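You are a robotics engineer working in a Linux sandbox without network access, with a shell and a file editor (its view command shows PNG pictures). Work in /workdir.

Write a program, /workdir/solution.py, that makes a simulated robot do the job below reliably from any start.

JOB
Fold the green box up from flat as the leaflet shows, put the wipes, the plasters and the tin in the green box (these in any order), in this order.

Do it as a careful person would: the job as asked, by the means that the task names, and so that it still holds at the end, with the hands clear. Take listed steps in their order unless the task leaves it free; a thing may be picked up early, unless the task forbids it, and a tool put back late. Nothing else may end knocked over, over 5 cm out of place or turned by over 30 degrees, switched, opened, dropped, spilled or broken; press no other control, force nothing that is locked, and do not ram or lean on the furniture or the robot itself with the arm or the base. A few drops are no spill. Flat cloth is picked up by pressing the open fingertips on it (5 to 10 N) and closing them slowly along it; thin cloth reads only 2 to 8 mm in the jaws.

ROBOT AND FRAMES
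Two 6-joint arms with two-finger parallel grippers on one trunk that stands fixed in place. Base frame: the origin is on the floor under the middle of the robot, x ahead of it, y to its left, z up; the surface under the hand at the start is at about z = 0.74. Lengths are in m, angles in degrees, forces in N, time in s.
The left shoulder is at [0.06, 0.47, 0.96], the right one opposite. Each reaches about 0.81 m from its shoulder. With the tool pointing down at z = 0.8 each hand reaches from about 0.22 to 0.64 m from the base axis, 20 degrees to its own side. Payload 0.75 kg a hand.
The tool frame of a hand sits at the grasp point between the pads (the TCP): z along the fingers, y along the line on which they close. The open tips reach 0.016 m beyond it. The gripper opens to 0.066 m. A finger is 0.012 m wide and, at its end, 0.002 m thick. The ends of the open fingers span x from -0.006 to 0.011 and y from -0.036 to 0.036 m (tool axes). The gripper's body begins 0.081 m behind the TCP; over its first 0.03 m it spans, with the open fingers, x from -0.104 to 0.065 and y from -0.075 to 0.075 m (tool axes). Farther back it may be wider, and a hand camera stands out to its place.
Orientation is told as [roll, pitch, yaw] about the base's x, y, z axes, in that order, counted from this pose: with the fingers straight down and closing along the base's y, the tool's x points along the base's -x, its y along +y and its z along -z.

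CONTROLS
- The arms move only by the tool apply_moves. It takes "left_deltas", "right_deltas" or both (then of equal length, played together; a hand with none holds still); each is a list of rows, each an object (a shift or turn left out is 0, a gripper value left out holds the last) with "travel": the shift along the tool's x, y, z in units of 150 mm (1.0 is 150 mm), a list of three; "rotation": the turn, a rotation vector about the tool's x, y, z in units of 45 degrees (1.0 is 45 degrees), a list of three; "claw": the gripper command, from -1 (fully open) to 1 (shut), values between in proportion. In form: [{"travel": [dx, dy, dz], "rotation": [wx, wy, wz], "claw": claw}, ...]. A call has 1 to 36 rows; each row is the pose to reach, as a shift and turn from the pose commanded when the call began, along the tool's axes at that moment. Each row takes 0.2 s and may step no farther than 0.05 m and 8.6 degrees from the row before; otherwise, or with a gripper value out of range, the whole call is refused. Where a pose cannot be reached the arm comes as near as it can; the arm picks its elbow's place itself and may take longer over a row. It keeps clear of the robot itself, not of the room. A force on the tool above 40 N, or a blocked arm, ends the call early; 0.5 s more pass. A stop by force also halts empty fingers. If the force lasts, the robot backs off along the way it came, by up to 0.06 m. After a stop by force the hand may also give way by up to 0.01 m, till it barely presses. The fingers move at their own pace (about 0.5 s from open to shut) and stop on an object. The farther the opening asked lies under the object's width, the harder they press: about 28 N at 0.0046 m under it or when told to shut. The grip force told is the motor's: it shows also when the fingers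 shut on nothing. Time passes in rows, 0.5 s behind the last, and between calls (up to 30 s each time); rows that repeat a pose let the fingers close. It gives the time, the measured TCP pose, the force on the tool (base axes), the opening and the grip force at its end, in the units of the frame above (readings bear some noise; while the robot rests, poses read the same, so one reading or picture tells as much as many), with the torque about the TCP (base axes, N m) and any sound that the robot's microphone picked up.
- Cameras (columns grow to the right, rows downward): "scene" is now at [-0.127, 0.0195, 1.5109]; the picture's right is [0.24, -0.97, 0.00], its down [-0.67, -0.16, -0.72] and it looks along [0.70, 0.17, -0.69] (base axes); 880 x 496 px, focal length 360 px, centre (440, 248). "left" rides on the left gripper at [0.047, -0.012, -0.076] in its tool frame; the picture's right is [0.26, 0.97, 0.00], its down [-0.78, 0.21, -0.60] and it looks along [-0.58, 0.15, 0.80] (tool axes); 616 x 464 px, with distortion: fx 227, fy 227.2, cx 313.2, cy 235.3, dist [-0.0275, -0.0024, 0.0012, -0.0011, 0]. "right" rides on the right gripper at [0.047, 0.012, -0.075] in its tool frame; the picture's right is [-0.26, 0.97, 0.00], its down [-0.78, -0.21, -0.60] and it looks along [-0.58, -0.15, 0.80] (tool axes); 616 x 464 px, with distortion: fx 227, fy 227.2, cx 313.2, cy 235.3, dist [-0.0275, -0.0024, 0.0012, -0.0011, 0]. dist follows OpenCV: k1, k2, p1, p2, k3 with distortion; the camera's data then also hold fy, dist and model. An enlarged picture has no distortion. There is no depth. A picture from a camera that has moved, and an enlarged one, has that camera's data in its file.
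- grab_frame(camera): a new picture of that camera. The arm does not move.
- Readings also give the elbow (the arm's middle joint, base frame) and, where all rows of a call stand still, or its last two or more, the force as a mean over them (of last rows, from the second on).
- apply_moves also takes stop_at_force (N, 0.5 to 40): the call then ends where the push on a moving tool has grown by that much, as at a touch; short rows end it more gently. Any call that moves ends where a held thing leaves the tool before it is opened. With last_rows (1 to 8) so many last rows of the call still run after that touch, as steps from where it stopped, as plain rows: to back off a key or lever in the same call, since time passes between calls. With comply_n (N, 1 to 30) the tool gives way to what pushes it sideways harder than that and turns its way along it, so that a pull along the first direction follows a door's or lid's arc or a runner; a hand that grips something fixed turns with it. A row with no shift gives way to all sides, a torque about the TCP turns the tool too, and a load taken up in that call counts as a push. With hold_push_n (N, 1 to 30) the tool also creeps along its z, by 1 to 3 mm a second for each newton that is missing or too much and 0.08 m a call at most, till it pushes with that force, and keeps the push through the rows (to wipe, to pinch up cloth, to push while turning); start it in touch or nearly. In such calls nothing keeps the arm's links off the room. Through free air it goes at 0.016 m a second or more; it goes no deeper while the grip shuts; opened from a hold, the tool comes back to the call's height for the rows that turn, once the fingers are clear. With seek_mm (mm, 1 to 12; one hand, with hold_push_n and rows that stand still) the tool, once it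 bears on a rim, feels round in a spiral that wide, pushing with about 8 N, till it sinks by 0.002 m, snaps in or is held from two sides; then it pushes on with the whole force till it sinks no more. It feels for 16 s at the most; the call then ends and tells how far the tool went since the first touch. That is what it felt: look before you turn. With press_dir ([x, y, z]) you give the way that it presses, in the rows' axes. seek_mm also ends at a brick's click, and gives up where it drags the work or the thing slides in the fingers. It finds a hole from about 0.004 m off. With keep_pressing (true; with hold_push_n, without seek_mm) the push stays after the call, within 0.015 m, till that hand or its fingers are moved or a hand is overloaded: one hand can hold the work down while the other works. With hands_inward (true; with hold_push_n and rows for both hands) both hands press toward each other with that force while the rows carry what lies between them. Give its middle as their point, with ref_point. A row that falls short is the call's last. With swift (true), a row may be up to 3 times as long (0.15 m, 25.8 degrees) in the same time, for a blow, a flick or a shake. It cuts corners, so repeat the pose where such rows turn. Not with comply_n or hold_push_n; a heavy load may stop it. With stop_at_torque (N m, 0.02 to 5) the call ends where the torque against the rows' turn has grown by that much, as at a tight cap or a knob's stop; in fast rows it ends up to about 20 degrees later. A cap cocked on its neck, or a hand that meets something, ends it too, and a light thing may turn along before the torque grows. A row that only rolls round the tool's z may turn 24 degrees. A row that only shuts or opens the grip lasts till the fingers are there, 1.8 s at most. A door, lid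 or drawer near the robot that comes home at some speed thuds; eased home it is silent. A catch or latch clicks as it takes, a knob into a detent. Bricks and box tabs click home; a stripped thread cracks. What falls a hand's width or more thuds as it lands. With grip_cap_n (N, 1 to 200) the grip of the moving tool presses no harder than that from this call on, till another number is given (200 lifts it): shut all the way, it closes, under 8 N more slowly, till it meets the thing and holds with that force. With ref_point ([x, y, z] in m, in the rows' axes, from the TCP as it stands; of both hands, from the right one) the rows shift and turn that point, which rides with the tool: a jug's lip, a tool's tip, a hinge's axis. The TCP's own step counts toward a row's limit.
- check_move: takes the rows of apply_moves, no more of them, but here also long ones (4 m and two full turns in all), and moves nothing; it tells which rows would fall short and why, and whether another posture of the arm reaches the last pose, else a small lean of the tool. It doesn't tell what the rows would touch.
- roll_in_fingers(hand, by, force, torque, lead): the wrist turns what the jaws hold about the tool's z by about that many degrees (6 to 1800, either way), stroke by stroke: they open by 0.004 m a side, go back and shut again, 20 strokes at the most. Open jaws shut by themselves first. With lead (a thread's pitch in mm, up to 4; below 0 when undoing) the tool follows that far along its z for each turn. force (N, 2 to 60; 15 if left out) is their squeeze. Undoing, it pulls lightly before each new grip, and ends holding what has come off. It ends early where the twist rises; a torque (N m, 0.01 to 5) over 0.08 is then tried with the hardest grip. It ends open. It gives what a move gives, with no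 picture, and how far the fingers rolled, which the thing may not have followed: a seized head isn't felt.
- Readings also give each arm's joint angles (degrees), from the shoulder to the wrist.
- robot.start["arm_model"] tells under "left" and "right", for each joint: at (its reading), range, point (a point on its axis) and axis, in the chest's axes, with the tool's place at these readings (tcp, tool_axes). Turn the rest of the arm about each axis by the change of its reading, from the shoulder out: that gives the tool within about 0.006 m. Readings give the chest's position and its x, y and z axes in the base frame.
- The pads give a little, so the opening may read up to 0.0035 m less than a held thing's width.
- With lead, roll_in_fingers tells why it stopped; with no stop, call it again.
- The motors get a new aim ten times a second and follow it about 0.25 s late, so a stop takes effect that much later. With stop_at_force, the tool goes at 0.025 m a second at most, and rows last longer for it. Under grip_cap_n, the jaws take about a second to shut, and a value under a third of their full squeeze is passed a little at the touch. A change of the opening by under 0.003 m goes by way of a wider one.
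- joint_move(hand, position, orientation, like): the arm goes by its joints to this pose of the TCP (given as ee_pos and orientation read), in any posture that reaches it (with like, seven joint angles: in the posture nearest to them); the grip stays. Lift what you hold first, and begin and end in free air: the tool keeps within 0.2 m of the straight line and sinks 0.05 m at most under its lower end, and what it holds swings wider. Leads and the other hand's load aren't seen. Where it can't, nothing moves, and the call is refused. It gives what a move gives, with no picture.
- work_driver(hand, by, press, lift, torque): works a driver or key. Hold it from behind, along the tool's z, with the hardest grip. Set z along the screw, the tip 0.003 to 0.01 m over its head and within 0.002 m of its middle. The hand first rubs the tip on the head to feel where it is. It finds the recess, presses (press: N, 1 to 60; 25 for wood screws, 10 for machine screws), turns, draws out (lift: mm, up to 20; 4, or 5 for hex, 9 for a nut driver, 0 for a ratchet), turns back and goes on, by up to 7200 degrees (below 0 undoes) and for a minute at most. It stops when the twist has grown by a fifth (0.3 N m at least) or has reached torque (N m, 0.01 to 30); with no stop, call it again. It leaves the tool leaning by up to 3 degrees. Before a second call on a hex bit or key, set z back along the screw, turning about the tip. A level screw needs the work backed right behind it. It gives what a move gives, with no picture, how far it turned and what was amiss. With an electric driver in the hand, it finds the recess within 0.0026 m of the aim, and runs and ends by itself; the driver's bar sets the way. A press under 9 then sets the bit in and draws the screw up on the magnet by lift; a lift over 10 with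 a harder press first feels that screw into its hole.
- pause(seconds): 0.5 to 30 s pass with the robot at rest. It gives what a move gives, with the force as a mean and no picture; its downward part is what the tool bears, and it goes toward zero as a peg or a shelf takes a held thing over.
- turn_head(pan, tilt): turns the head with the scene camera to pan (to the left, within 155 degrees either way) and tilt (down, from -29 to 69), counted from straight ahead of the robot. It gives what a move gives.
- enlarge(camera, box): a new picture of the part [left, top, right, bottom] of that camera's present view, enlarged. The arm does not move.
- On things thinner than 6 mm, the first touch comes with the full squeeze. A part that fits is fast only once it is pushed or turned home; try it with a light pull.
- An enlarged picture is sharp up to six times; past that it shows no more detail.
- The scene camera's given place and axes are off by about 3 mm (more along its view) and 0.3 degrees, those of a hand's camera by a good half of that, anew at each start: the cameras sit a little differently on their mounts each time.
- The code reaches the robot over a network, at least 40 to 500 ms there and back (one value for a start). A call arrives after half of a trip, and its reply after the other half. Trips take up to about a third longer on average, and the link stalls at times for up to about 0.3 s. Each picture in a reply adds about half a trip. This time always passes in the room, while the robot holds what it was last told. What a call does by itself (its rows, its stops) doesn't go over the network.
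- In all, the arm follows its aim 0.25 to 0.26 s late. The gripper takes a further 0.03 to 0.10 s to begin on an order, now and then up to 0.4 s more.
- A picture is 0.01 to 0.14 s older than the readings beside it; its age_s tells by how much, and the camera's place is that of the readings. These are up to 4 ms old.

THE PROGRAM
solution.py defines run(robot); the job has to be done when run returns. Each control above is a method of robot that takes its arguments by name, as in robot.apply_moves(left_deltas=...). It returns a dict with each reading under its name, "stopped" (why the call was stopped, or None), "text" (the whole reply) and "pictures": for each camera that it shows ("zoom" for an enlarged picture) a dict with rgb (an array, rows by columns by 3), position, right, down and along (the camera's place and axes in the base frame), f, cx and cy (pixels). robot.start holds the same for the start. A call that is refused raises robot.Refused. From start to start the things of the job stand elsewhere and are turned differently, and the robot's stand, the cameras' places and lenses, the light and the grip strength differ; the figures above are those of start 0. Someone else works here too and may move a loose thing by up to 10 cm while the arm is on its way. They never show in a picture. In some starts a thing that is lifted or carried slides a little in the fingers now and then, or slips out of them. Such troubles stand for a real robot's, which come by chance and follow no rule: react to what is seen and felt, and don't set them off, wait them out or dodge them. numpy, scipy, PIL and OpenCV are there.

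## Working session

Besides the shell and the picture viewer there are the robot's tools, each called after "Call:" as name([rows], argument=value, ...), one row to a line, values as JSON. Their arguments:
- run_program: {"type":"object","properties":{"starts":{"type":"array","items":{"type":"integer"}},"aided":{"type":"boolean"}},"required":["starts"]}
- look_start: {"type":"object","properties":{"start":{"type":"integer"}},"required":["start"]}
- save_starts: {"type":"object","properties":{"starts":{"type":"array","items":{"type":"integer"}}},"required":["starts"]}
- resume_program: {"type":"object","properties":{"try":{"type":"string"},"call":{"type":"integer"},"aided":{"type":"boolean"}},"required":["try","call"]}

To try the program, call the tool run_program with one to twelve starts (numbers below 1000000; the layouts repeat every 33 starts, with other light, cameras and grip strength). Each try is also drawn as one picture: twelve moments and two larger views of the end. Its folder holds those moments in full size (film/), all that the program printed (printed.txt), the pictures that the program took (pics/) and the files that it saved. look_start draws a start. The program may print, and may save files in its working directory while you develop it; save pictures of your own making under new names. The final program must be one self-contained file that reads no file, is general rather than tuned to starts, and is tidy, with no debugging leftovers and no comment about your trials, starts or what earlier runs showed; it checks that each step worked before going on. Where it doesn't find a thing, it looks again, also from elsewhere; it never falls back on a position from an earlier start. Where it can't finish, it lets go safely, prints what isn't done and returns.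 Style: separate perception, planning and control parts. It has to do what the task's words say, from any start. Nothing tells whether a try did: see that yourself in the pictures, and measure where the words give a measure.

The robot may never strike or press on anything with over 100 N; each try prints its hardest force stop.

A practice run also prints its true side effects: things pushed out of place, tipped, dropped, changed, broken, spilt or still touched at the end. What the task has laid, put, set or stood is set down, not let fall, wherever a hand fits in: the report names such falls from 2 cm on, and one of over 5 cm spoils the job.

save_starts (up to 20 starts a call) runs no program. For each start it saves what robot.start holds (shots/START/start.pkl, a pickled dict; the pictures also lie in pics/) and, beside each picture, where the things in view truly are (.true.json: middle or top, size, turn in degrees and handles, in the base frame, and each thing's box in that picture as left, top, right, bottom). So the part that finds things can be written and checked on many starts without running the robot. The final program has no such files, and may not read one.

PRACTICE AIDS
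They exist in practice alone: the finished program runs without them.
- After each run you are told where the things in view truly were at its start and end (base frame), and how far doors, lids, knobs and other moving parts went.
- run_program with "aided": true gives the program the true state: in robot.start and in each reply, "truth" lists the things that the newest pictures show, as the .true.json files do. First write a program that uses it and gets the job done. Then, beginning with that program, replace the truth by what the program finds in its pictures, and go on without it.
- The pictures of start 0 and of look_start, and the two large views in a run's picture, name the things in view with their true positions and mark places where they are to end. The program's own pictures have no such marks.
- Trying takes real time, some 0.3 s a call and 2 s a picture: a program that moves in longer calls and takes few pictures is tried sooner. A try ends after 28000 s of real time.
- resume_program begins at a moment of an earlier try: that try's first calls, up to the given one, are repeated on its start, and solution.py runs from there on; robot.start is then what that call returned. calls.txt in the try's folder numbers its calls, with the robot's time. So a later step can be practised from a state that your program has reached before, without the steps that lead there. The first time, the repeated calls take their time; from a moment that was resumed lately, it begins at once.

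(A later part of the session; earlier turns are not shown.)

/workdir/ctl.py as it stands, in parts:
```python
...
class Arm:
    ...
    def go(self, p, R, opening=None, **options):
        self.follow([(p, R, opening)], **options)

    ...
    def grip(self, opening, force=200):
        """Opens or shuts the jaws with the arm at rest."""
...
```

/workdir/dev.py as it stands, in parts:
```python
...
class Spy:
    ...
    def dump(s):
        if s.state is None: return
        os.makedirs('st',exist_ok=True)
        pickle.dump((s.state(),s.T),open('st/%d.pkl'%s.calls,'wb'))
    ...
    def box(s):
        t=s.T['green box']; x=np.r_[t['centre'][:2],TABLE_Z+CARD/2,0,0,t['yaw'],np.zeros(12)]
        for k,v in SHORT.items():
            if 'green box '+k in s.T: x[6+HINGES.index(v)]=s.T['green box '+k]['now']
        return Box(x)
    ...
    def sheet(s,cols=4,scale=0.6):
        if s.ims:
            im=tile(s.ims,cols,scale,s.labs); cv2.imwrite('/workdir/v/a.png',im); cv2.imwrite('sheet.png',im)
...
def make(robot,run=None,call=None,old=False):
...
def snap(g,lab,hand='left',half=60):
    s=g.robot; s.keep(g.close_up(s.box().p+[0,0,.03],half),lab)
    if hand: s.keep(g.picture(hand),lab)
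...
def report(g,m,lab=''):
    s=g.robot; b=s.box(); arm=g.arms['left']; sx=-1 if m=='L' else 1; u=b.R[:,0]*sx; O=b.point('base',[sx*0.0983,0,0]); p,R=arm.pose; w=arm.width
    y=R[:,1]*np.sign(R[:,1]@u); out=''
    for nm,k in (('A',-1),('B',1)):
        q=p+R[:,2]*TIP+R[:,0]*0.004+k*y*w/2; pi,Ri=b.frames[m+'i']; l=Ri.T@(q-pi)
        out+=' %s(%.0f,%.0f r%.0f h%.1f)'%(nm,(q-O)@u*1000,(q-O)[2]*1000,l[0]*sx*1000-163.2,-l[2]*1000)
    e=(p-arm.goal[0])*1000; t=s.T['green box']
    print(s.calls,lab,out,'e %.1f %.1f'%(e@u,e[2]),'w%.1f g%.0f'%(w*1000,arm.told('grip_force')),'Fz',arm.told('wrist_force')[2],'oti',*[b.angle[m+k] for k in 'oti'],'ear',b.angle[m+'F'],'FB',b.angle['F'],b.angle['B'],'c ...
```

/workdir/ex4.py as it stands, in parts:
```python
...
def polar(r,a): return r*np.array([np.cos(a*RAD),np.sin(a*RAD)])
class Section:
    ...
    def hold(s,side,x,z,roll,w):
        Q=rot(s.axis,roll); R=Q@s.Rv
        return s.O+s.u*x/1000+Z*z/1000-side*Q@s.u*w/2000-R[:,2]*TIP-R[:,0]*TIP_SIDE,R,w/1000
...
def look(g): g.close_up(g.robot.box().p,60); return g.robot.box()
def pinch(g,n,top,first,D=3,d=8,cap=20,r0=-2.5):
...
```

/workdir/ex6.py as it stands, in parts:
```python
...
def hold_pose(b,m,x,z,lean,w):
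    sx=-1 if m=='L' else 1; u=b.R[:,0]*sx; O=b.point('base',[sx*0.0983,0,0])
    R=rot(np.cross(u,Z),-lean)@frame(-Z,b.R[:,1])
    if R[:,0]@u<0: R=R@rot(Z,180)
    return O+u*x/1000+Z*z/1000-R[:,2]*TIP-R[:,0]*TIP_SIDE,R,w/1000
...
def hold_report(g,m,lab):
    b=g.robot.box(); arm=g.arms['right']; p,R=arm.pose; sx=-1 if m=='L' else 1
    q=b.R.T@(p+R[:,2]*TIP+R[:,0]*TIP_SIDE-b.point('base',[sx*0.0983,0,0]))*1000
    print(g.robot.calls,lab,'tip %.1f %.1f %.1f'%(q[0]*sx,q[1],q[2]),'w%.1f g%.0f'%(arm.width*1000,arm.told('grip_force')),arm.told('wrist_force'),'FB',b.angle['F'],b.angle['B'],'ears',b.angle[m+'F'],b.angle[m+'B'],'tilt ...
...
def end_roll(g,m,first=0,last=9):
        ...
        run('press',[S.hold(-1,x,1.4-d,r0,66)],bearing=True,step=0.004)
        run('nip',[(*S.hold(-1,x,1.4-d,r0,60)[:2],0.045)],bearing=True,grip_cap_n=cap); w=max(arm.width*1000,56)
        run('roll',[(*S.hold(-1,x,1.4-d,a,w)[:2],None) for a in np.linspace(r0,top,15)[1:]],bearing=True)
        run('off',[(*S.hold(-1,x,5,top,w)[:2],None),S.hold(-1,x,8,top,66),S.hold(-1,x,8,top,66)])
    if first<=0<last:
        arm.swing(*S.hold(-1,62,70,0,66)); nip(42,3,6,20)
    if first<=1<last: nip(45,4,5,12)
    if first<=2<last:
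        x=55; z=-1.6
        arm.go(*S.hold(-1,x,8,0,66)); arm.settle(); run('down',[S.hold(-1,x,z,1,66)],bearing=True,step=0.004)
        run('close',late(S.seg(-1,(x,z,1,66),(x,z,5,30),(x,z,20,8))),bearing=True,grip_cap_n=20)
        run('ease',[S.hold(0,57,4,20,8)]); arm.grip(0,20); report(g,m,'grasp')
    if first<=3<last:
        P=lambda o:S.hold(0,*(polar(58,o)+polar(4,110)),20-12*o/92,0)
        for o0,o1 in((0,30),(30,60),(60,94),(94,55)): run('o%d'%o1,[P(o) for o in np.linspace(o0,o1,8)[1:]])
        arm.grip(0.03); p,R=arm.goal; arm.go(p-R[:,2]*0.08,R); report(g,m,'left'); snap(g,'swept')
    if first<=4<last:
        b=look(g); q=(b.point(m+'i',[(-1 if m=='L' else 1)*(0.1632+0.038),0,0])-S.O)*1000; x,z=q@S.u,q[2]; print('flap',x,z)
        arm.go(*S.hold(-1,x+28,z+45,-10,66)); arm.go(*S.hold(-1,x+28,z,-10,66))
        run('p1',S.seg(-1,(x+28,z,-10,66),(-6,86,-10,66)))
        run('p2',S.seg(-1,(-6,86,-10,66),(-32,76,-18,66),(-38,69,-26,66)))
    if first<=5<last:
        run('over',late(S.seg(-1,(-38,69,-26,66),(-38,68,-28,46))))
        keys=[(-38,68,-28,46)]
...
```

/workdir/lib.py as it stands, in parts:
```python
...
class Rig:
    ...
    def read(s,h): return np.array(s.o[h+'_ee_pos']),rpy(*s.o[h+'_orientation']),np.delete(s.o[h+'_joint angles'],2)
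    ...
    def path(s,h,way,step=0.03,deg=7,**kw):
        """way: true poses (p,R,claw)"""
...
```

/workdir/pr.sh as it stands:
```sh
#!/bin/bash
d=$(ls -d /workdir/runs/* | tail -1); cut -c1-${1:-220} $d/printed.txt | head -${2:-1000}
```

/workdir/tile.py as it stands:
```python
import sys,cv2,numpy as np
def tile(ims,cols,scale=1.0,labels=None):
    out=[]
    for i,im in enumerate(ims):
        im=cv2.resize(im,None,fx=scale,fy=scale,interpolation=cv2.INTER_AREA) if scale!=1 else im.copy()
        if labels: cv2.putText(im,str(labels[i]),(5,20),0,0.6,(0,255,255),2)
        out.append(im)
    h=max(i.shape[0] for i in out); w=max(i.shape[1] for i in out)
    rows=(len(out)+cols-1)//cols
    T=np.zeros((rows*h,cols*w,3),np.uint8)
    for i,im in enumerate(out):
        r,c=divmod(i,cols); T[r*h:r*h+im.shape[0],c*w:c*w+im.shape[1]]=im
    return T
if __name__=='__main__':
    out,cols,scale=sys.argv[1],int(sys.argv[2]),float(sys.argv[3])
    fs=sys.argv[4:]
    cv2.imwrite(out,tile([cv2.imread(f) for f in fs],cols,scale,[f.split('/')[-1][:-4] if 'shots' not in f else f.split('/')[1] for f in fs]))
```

```bash
cd /workdir && ./pr.sh 175 | sed 's/ c \[/ [/'
```

```text
319 press  A(63,0 r-2 h-3.1) B(128,-2 r64 h-0.1) e 0.6 5.1 w65.9 g0 Fz 16.3 oti -2.5 1.5 1.2 ear 77.4 FB 89.4 90.0 [0.386, 0.191, 0.742] -116.0 1
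320 nip  A(71,1 r6 h-2.8) B(120,-1 r55 h0.2) e 3.7 5.6 w48.7 g11 Fz 13.5 oti -2.0 0.7 2.3 ear 77.4 FB 89.4 90.1 [0.386, 0.191, 0.742] -116.0 0
321 roll  A(70,6 r8 h-0.7) B(104,38 r55 h2.0) e 4.3 8.2 w47.0 g15 Fz 16.8 oti -0.2 2.8 43.6 ear 91.0 FB 89.4 90.1 [0.386, 0.191, 0.741] -116.0 0
322 off  A(62,8 r-0 h-8.0) B(111,51 r60 h-34.9) e 0.3 -0.6 w65.8 g0 Fz -2.6 oti -0.0 0.1 17.6 ear 98.2 FB 89.4 90.3 [0.386, 0.191, 0.742] -116.0 0
326 press  A(60,0 r-5 h-2.7) B(125,-3 r57 h19.6) e -1.3 4.0 w65.8 g0 Fz 12.5 oti -0.6 0.1 17.6 ear 77.7 FB 89.4 90.3 [0.386, 0.191, 0.742] -116.0 0
327 nip  A(63,1 r-1 h-2.1) B(116,-2 r48 h16.0) e -1.5 4.5 w52.6 g6 Fz 10.7 oti -0.8 0.3 18.0 ear 77.7 FB 89.4 90.2 [0.386, 0.191, 0.742] -116.0 0
328 roll  A(66,6 r5 h-1.1) B(98,38 r47 h16.3) e 1.1 6.0 w45.1 g5 Fz 10.9 oti -0.1 6.6 61.3 ear 99.8 FB 89.4 90.3 [0.386, 0.191, 0.741] -116.0 0
329 off  A(62,8 r2 h-8.4) B(109,55 r67 h-22.8) e 0.4 0.4 w66.0 g0 Fz -2.4 oti 0.0 1.2 31.2 ear 103.0 FB 89.4 90.9 [0.386, 0.19, 0.741] -116.0 0
333 down  A(55,1 r-8 h-5.6) B(122,2 r49 h28.7) e -0.4 2.1 w66.1 g0 Fz 9.4 oti -0.2 1.2 31.2 ear 77.7 FB 89.4 90.8 [0.386, 0.19, 0.742] -116.0 0
334 close  A(62,1 r1 h-2.8) B(70,4 r2 h5.3) e 6.0 3.1 w8.3 g0 Fz 6.7 oti -0.1 9.8 90.7 ear 77.7 FB 89.4 90.9 [0.386, 0.19, 0.741] -116.0 0
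335 ease  A(60,3 r2 h-5.0) B(68,6 r3 h3.7) e 5.7 0.6 w8.8 g0 Fz -0.6 oti 1.3 9.6 91.2 ear 77.7 FB 89.4 90.9 [0.386, 0.19, 0.741] -116.0 0
336 grasp  A(62,5 r3 h-1.5) B(64,6 r3 h0.5) e 5.5 1.2 w2.0 g19 Fz -0.1 oti 1.2 11.1 97.1 ear 77.7 FB 89.4 90.9 [0.386, 0.19, 0.741] -116.0 0
337 o30  A(61,33 r25 h1.6) B(63,34 r25 h3.6) e 10.6 0.5 w2.0 g19 Fz -1.5 oti 6.7 9.0 85.9 ear 77.7 FB 89.4 90.8 [0.385, 0.189, 0.75] -116.0 5
338 o60  A(58,55 r46 h-2.8) B(60,56 r47 h-0.5) e 24.8 1.4 w2.4 g19 Fz -1.2 oti 7.1 8.9 78.4 ear 77.7 FB 89.4 90.8 [0.384, 0.185, 0.758] -116.0 10
339 o94  A(58,63 r55 h-10.3) B(60,63 r56 h-8.3) e 0.1 1.4 w2.0 g19 Fz -1.4 oti 5.5 5.8 74.3 ear 77.7 FB 82.1 80.7 [0.359, 0.132, 0.762] -116.0 12
340 o55  A(59,51 r44 h-2.8) B(61,51 r45 h-0.8) e -1.4 -0.2 w2.0 g19 Fz 1.0 oti 5.3 5.9 81.7 ear 77.7 FB 81.9 80.7 [0.375, 0.163, 0.758] -116.0 9
342 left  A(49,127 r92 h-88.3) B(78,134 r115 h-68.9) e -0.4 1.0 w29.9 g0 Fz -0.7 oti 0.2 1.2 51.8 ear 77.6 FB 81.8 80.7 [0.366, 0.145, 0.741] -116.0 0
flap 37.54853460169101 30.79883190738808
348 p1  A(48,85 r58 h-64.2) B(112,74 r87 h-5.5) e -0.1 -0.6 w65.7 g0 Fz -2.8 oti 0.5 1.2 51.7 ear 77.6 FB 81.7 80.7 [0.364, 0.142, 0.741] -116.0 0
349 p2  A(15,68 r25 h-80.0) B(75,39 r37 h-15.4) e -0.4 -0.6 w65.7 g0 Fz 0.7 oti 0.5 1.2 51.7 ear 77.6 FB 81.7 80.7 [0.364, 0.142, 0.741] -116.0 0
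350 over  A(15,68 r24 h-80.1) B(56,46 r31 h-34.5) e -0.8 -0.3 w46.1 g0 Fz 0.2 oti 0.5 1.2 51.7 ear 77.6 FB 81.7 80.7 [0.364, 0.142, 0.741] -116.0 0
351 down  A(14,59 r16 h-75.8) B(55,39 r25 h-30.5) e -0.9 -1.0 w46.1 g0 Fz 1.6 oti 0.5 1.2 51.7 ear 77.6 FB 81.7 80.7 [0.364, 0.142, 0.741] -116.0 0
352 down  A(16,48 r9 h-67.7) B(55,34 r21 h-27.5) e -0.8 -0.8 w41.9 g0 Fz -0.8 oti 0.5 1.2 51.7 ear 77.6 FB 81.7 80.7 [0.364, 0.142, 0.741] -116.0 0
353 down  A(20,39 r4 h-58.8) B(57,30 r19 h-23.8) e -0.7 -0.8 w37.9 g0 Fz -1.4 oti 0.5 1.2 51.7 ear 77.6 FB 81.7 80.7 [0.364, 0.142, 0.741] -116.0 0
354 down  A(31,32 r5 h-46.1) B(56,28 r17 h-23.4) e -0.0 -0.4 w25.8 g0 Fz -0.5 oti 0.5 1.2 51.7 ear 77.6 FB 81.7 80.7 [0.364, 0.142, 0.741] -116.0 0
355 down  A(38,28 r6 h-38.4) B(55,27 r16 h-23.6) e -0.9 -0.8 w17.8 g0 Fz -0.7 oti 0.5 1.2 51.7 ear 77.6 FB 81.7 80.7 [0.364, 0.142, 0.741] -116.0 0
356 mid  A(43,24 r6 h-31.1) B(55,24 r13 h-21.7) e -1.0 -0.2 w11.7 g0 Fz 1.2 oti 0.5 1.2 51.7 ear 77.6 FB 81.7 80.7 [0.364, 0.142, 0.741] -116.0 0
357 shut  A(49,23 r9 h-26.2) B(49,23 r9 h-26.1) e -0.9 -0.5 w0.2 g25 Fz 1.0 oti 0.5 1.2 51.7 ear 77.6 FB 81.7 80.7 [0.364, 0.142, 0.741] -116.0 0
358 open  A(34,23 r-0 h-38.1) B(64,23 r18 h-14.1) e -1.0 -0.6 w29.8 g0 Fz 0.8 oti 0.5 1.2 51.7 ear 77.6 FB 81.7 80.7 [0.364, 0.142, 0.741] -116.0 0
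```

```bash
cd /workdir
python - <<'E'
import re
s=open('ex6.py').read()
s=s.replace("x=55; z=-1.6","x=60; z=-2.6")
s=s.replace("(x,z,5,30),(x,z,20,8)","(x,z,5,30),(x,z,10,8)").replace("run('ease',[S.hold(0,57,4,20,8)]); arm.grip(0,20)","run('ease',[S.hold(0,64,5,8,8)]); arm.grip(0,12)")
s=s.replace("P=lambda o:S.hold(0,*(polar(58,o)+polar(4,110)),20-12*o/92,0)","P=lambda o:S.hold(0,*(polar(64-2*o/90,o)+[-7*min(1,o/45),4]),8,0)")
s=s.replace("((0,30),(30,60),(60,94),(94,55))","((0,20),(20,45),(45,70),(70,93),(93,55))")
s=s.replace("report(g,m,'left'); snap(g,'swept')","report(g,m,'left'); snap(g,'swept'); assert g.robot.box().angle[m+'o']>30")
open('ex6.py','w').write(s)
d=open('dev.py').read()
d=d.replace("'c',t['centre'],t['yaw'],t['tilt'])","t['centre'][:2],t['yaw'],'T%d'%t['tilt'])")
open('dev.py','w').write(d)
E
cat > solution.py <<'E'
import os,sys
sys.path.insert(0,"/workdir")
from ex6 import *
def run(robot):
    spy,g=make(robot,'042_start9',313); arm=g.arms['left']
    try:
        b=look(g); r=g.arms['right']; r.go(*hold_pose(b,'R',-12,41,18,35),bearing=True,step=0.005); hold_report(g,'R','in')
        end_roll(g,'L'); snap(g,'end')
    except (Interrupted,AssertionError) as e: print('INT',str(e)[:100]); report(g,'L'); snap(g,'int')
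    finally: spy.dump(); spy.sheet(2,1)
E
```

```text
(no output)
```

Call:
resume_program(try="042_start9", call=313, aided=true)

```text
start 9: the program ran to its end; ended at 550 s after 35 calls; force stops 0; side effects: gift right front ear is still touched; gift right back ear is still touched; picture: runs/044_start9/film.png
truly, at the start (base frame, m): green box middle [0.352, 0.179, 0.741], turned -60.0 degrees; wipes middle [0.447, -0.154, 0.762], turned -46.0 degrees; green box inside top [0.356, 0.181, 0.743], turned -60.0 degrees; plasters middle [0.501, -0.095, 0.759], turned -42.0 degrees; tin middle [0.555, -0.036, 0.761], turned -42.0 degrees; green box front wall middle [0.273, 0.134, 0.741], turned to 0.0 degrees (shut 90.0, open 0.0); green box right front ear middle [0.335, 0.028, 0.741], turned to 0.0 degrees (shut 90.0, open 0.0); green box left outer wall middle [0.289, 0.289, 0.741], turned to 0.0 degrees (shut 90.0, open 0.0); green box left front ear middle [0.214, 0.24, 0.741], turned to 0.0 degrees (shut 90.0, open 0.0); green box right inner wall middle [0.447, 0.012, 0.741], turned to 0.0 degrees (shut 90.0, open 0.0); green box back wall middle [0.431, 0.224, 0.741], turned to 0.0 degrees (shut 90.0, open 0.0); small bamboo board middle [0.504, -0.091, 0.743], turned -42.0 degrees; green box left wall top middle [0.273, 0.317, 0.741], turned to 0.0 degrees (shut 90.0, open 0.0); green box right wall top middle [0.431, 0.04, 0.741], turned to 0.0 degrees (shut 90.0, open 0.0); green box right outer wall middle [0.415, 0.068, 0.741], turned to 0.0 degrees (shut 90.0, open 0.0); green box left back ear middle [0.369, 0.329, 0.741], turned to 0.0 degrees (shut 90.0, open 0.0)
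truly, at the end (base frame, m): green box middle [0.383, 0.178, 0.741], turned -118.0 degrees; wipes middle [0.447, -0.154, 0.762], turned -46.0 degrees; green box inside top [0.386, 0.176, 0.743], turned -118.0 degrees; plasters middle [0.501, -0.095, 0.759], turned -42.0 degrees; tin middle [0.555, -0.036, 0.761], turned -42.0 degrees; green box right back ear middle [0.378, 0.09, 0.768], turned to 124.2 degrees (shut 90.0, open 0.0); green box right front ear middle [0.312, 0.123, 0.768], turned to 119.6 degrees (shut 90.0, open 0.0); green box right outer wall middle [0.325, 0.07, 0.759], turned to 36.0 degrees (shut 90.0, open 0.0); green box right wall top middle [0.313, 0.047, 0.778], turned to 1.0 degrees (shut 90.0, open 0.0); green box back wall middle [0.436, 0.149, 0.771], turned to 92.2 degrees (shut 90.0, open 0.0); green box front wall middle [0.329, 0.206, 0.771], turned to 92.2 degrees (shut 90.0, open 0.0); green box right inner wall middle [0.301, 0.025, 0.797], turned to 1.0 degrees (shut 90.0, open 0.0); green box left front ear middle [0.398, 0.278, 0.768], turned to 88.3 degrees (shut 90.0, open 0.0); green box left back ear middle [0.461, 0.252, 0.768], turned to 74.6 degrees (shut 90.0, open 0.0); green box left outer wall middle [0.443, 0.29, 0.742], turned to 0.2 degrees (shut 90.0, open 0.0); green box left wall top middle [0.458, 0.319, 0.742], turned to -1.4 degrees (shut 90.0, open 0.0)
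truly, parts that move: green box front wall turns from 90 (shut) to 0 (open) degrees: 0 at the start, 0 to 92.2 on the way, 92.2 at the end; green box right front ear turns from 90 (shut) to 0 (open) degrees: 0 at the start, 0 to 119.7 on the way, 119.6 at the end; green box left outer wall turns from 90 (shut) to 0 (open) degrees: 0 at the start, 0 to 0.4 on the way, 0.2 at the end; green box left front ear turns from 90 (shut) to 0 (open) degrees: 0 at the start, 0 to 88.7 on the way, 88.3 at the end; green box right inner wall turns from 90 (shut) to 0 (open) degrees: 0 at the start, 0 to 1.1 on the way, 1 at the end; green box back wall turns from 90 (shut) to 0 (open) degrees: 0 at the start, 0 to 92.2 on the way, 92.2 at the end; green box left wall top turns from 90 (shut) to 0 (open) degrees: 0 at the start, -4.3 to 0.1 on the way, -1.4 at the end; green box right wall top turns from 90 (shut) to 0 (open) degrees: 0 at the start, 0 to 1 on the way, 1 at the end
B(120,-1 r55 h2.2) e 3.4 5.7 w49.5 g11 Fz 14.1 oti -0.0 -0.5 1.6 ear 77.3 FB 91.0 92.2 [0.386, 0.191] -116.0 T0
323 roll  A(79,6 r15 h-3.2) B(110,35 r52 h-24.7) e 12.2 6.5 w42.4 g0 Fz 14.0 oti 0.0 0.1 12.0 ear 78.5 FB 91.0 92.2 [0.386, 0.191] -116.0 T0
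324 off  A(74,9 r10 h-6.7) B(122,53 r67 h-40.1) e 3.7 0.6 w65.6 g0 Fz -1.7 oti 0.0 -0.1 11.7 ear 84.2 FB 91.0 92.2 [0.384, 0.183] -117.0 T0
328 press  A(69,1 r4 h-0.6) B(135,-2 r69 h8.9) e 0.0 4.3 w65.5 g0 Fz 9.3 oti -0.0 -1.8 7.5 ear 84.2 FB 92.2 92.2 [0.384, 0.183] -117.0 T0
329 nip  A(69,0 r4 h-0.7) B(120,-2 r55 h1.7) e -3.5 3.9 w51.1 g12 Fz 16.0 oti 0.0 -4.1 4.1 ear 84.2 FB 92.2 92.2 [0.384, 0.184] -117.0 T0
330 roll  A(84,8 r20 h-4.6) B(114,38 r54 h-29.9) e 11.2 6.5 w42.4 g0 Fz 16.7 oti 0.1 -0.8 9.6 ear 84.2 FB 92.2 92.2 [0.384, 0.184] -117.0 T0
331 off  A(77,9 r13 h-7.1) B(123,55 r66 h-44.9) e 2.3 0.9 w65.2 g0 Fz -1.4 oti 0.0 -0.2 9.7 ear 88.6 FB 92.2 92.2 [0.382, 0.178] -118.0 T0
334 down  A(74,1 r9 h-0.9) B(139,2 r74 h-1.8) e 0.3 3.2 w65.3 g1 Fz 10.5 oti 0.2 -3.8 3.7 ear 88.7 FB 92.2 92.2 [0.382, 0.178] -118.0 T0
335 close  A(75,1 r10 h-1.1) B(82,2 r17 h-2.4) e 1.4 3.6 w7.2 g0 Fz 8.4 oti 0.4 -4.3 3.9 ear 88.4 FB 92.2 92.2 [0.383, 0.178] -118.0 T0
336 ease  A(72,3 r8 h-2.3) B(80,5 r16 h-2.2) e -0.8 -1.0 w7.8 g0 Fz -1.7 oti 0.2 -1.4 9.8 ear 88.4 FB 92.2 92.2 [0.383, 0.178] -118.0 T0
337 grasp  A(75,5 r11 h-2.9) B(75,5 r11 h-2.9) e -1.6 -0.5 w0.1 g24 Fz -1.9 oti 0.2 -1.4 9.8 ear 88.4 FB 92.2 92.2 [0.383, 0.178] -118.0 T0
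338 o20  A(69,25 r8 h-24.2) B(69,25 r8 h-24.2) e -0.1 -0.5 w0.1 g24 Fz -1.8 oti 0.2 -1.4 9.8 ear 88.4 FB 92.2 92.2 [0.383, 0.178] -118.0 T0
339 o45  A(50,48 r-8 h-49.6) B(50,48 r-8 h-49.6) e -0.4 -0.6 w0.1 g24 Fz -2.1 oti 0.2 -1.4 9.8 ear 88.4 FB 92.2 92.2 [0.383, 0.178] -118.0 T0
340 o70  A(27,63 r-28 h-67.5) B(27,63 r-28 h-67.5) e -0.5 -0.1 w0.1 g24 Fz -3.3 oti 0.2 -1.4 9.8 ear 88.4 FB 92.2 92.2 [0.383, 0.178] -118.0 T0
341 o93  A(3,66 r-51 h-74.4) B(3,66 r-51 h-74.4) e 0.5 0.1 w0.1 g24 Fz -0.3 oti 0.2 -1.4 9.8 ear 88.4 FB 92.2 92.2 [0.383, 0.178] -118.0 T0
342 o55  A(41,56 r-15 h-59.4) B(41,56 r-15 h-59.4) e -1.0 1.1 w0.1 g24 Fz 1.4 oti 0.2 -1.4 9.8 ear 88.3 FB 92.2 92.2 [0.383, 0.178] -118.0 T0
344 left  A(15,133 r-29 h-138.5) B(45,137 r1 h-138.1) e -0.7 0.0 w30.0 g0 Fz -2.2 oti 0.2 -1.4 9.8 ear 88.3 FB 92.2 92.2 [0.383, 0.178] -118.0 T0
INT 
346   A(15,133 r-29 h-138.5) B(45,137 r1 h-138.1) e -0.7 0.0 w30.0 g0 Fz -2.2 oti 0.2 -1.4 9.8 ear 88.3 FB 92.2 92.2 [0.383, 0.178] -118.0 T0
```

```bash
cd /workdir && ./pr.sh 175 | sed -n '1p;10,24p'
```

```text
316 in tip -15.0 -0.6 50.7 w32.7 g0 [-2.5, -3.9, 9.3] FB 90.9 91.8 ears 105.9 107.0 tilt 0
334 down  A(74,1 r9 h-0.9) B(139,2 r74 h-1.8) e 0.3 3.2 w65.3 g1 Fz 10.5 oti 0.2 -3.8 3.7 ear 88.7 FB 92.2 92.2 [0.382, 0.178] -118.0 T0
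335 close  A(75,1 r10 h-1.1) B(82,2 r17 h-2.4) e 1.4 3.6 w7.2 g0 Fz 8.4 oti 0.4 -4.3 3.9 ear 88.4 FB 92.2 92.2 [0.383, 0.178] -118.0 T0
336 ease  A(72,3 r8 h-2.3) B(80,5 r16 h-2.2) e -0.8 -1.0 w7.8 g0 Fz -1.7 oti 0.2 -1.4 9.8 ear 88.4 FB 92.2 92.2 [0.383, 0.178] -118.0 T0
337 grasp  A(75,5 r11 h-2.9) B(75,5 r11 h-2.9) e -1.6 -0.5 w0.1 g24 Fz -1.9 oti 0.2 -1.4 9.8 ear 88.4 FB 92.2 92.2 [0.383, 0.178] -118.0 T0
338 o20  A(69,25 r8 h-24.2) B(69,25 r8 h-24.2) e -0.1 -0.5 w0.1 g24 Fz -1.8 oti 0.2 -1.4 9.8 ear 88.4 FB 92.2 92.2 [0.383, 0.178] -118.0 T0
339 o45  A(50,48 r-8 h-49.6) B(50,48 r-8 h-49.6) e -0.4 -0.6 w0.1 g24 Fz -2.1 oti 0.2 -1.4 9.8 ear 88.4 FB 92.2 92.2 [0.383, 0.178] -118.0 T0
340 o70  A(27,63 r-28 h-67.5) B(27,63 r-28 h-67.5) e -0.5 -0.1 w0.1 g24 Fz -3.3 oti 0.2 -1.4 9.8 ear 88.4 FB 92.2 92.2 [0.383, 0.178] -118.0 T0
341 o93  A(3,66 r-51 h-74.4) B(3,66 r-51 h-74.4) e 0.5 0.1 w0.1 g24 Fz -0.3 oti 0.2 -1.4 9.8 ear 88.4 FB 92.2 92.2 [0.383, 0.178] -118.0 T0
342 o55  A(41,56 r-15 h-59.4) B(41,56 r-15 h-59.4) e -1.0 1.1 w0.1 g24 Fz 1.4 oti 0.2 -1.4 9.8 ear 88.3 FB 92.2 92.2 [0.383, 0.178] -118.0 T0
344 left  A(15,133 r-29 h-138.5) B(45,137 r1 h-138.1) e -0.7 0.0 w30.0 g0 Fz -2.2 oti 0.2 -1.4 9.8 ear 88.3 FB 92.2 92.2 [0.383, 0.178] -118.0 T0
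INT 
346   A(15,133 r-29 h-138.5) B(45,137 r1 h-138.1) e -0.7 0.0 w30.0 g0 Fz -2.2 oti 0.2 -1.4 9.8 ear 88.3 FB 92.2 92.2 [0.383, 0.178] -118.0 T0
```

```bash
cd /workdir && ls && wc -l *.py
```

```text
__pycache__
ana1.py
ana2.py
ana3.py
ana4.py
ana5.py
ana6.py
ana7.py
ana8.py
ctl.py
deck.pkl
dev.py
err.pkl
ex.py
ex2.py
ex3.py
ex4.py
ex5.py
ex6.py
geo.py
kin.py
lib.py
pics
pr.sh
rect.py
runs
shots
solution.py
start0
summ.py
t1.py
t2.py
tile.py
v
vis.py
   14 ana1.py
   34 ana2.py
   19 ana3.py
   22 ana4.py
   26 ana5.py
   28 ana6.py
    9 ana7.py
   16 ana8.py
  197 ctl.py
   71 dev.py
  237 ex.py
   54 ex2.py
   50 ex3.py
  100 ex4.py
   54 ex5.py
   66 ex6.py
   15 geo.py
   61 kin.py
  134 lib.py
   13 rect.py
   10 solution.py
   10 summ.py
    8 t1.py
   11 t2.py
   17 tile.py
  285 vis.py
 1561 total
```

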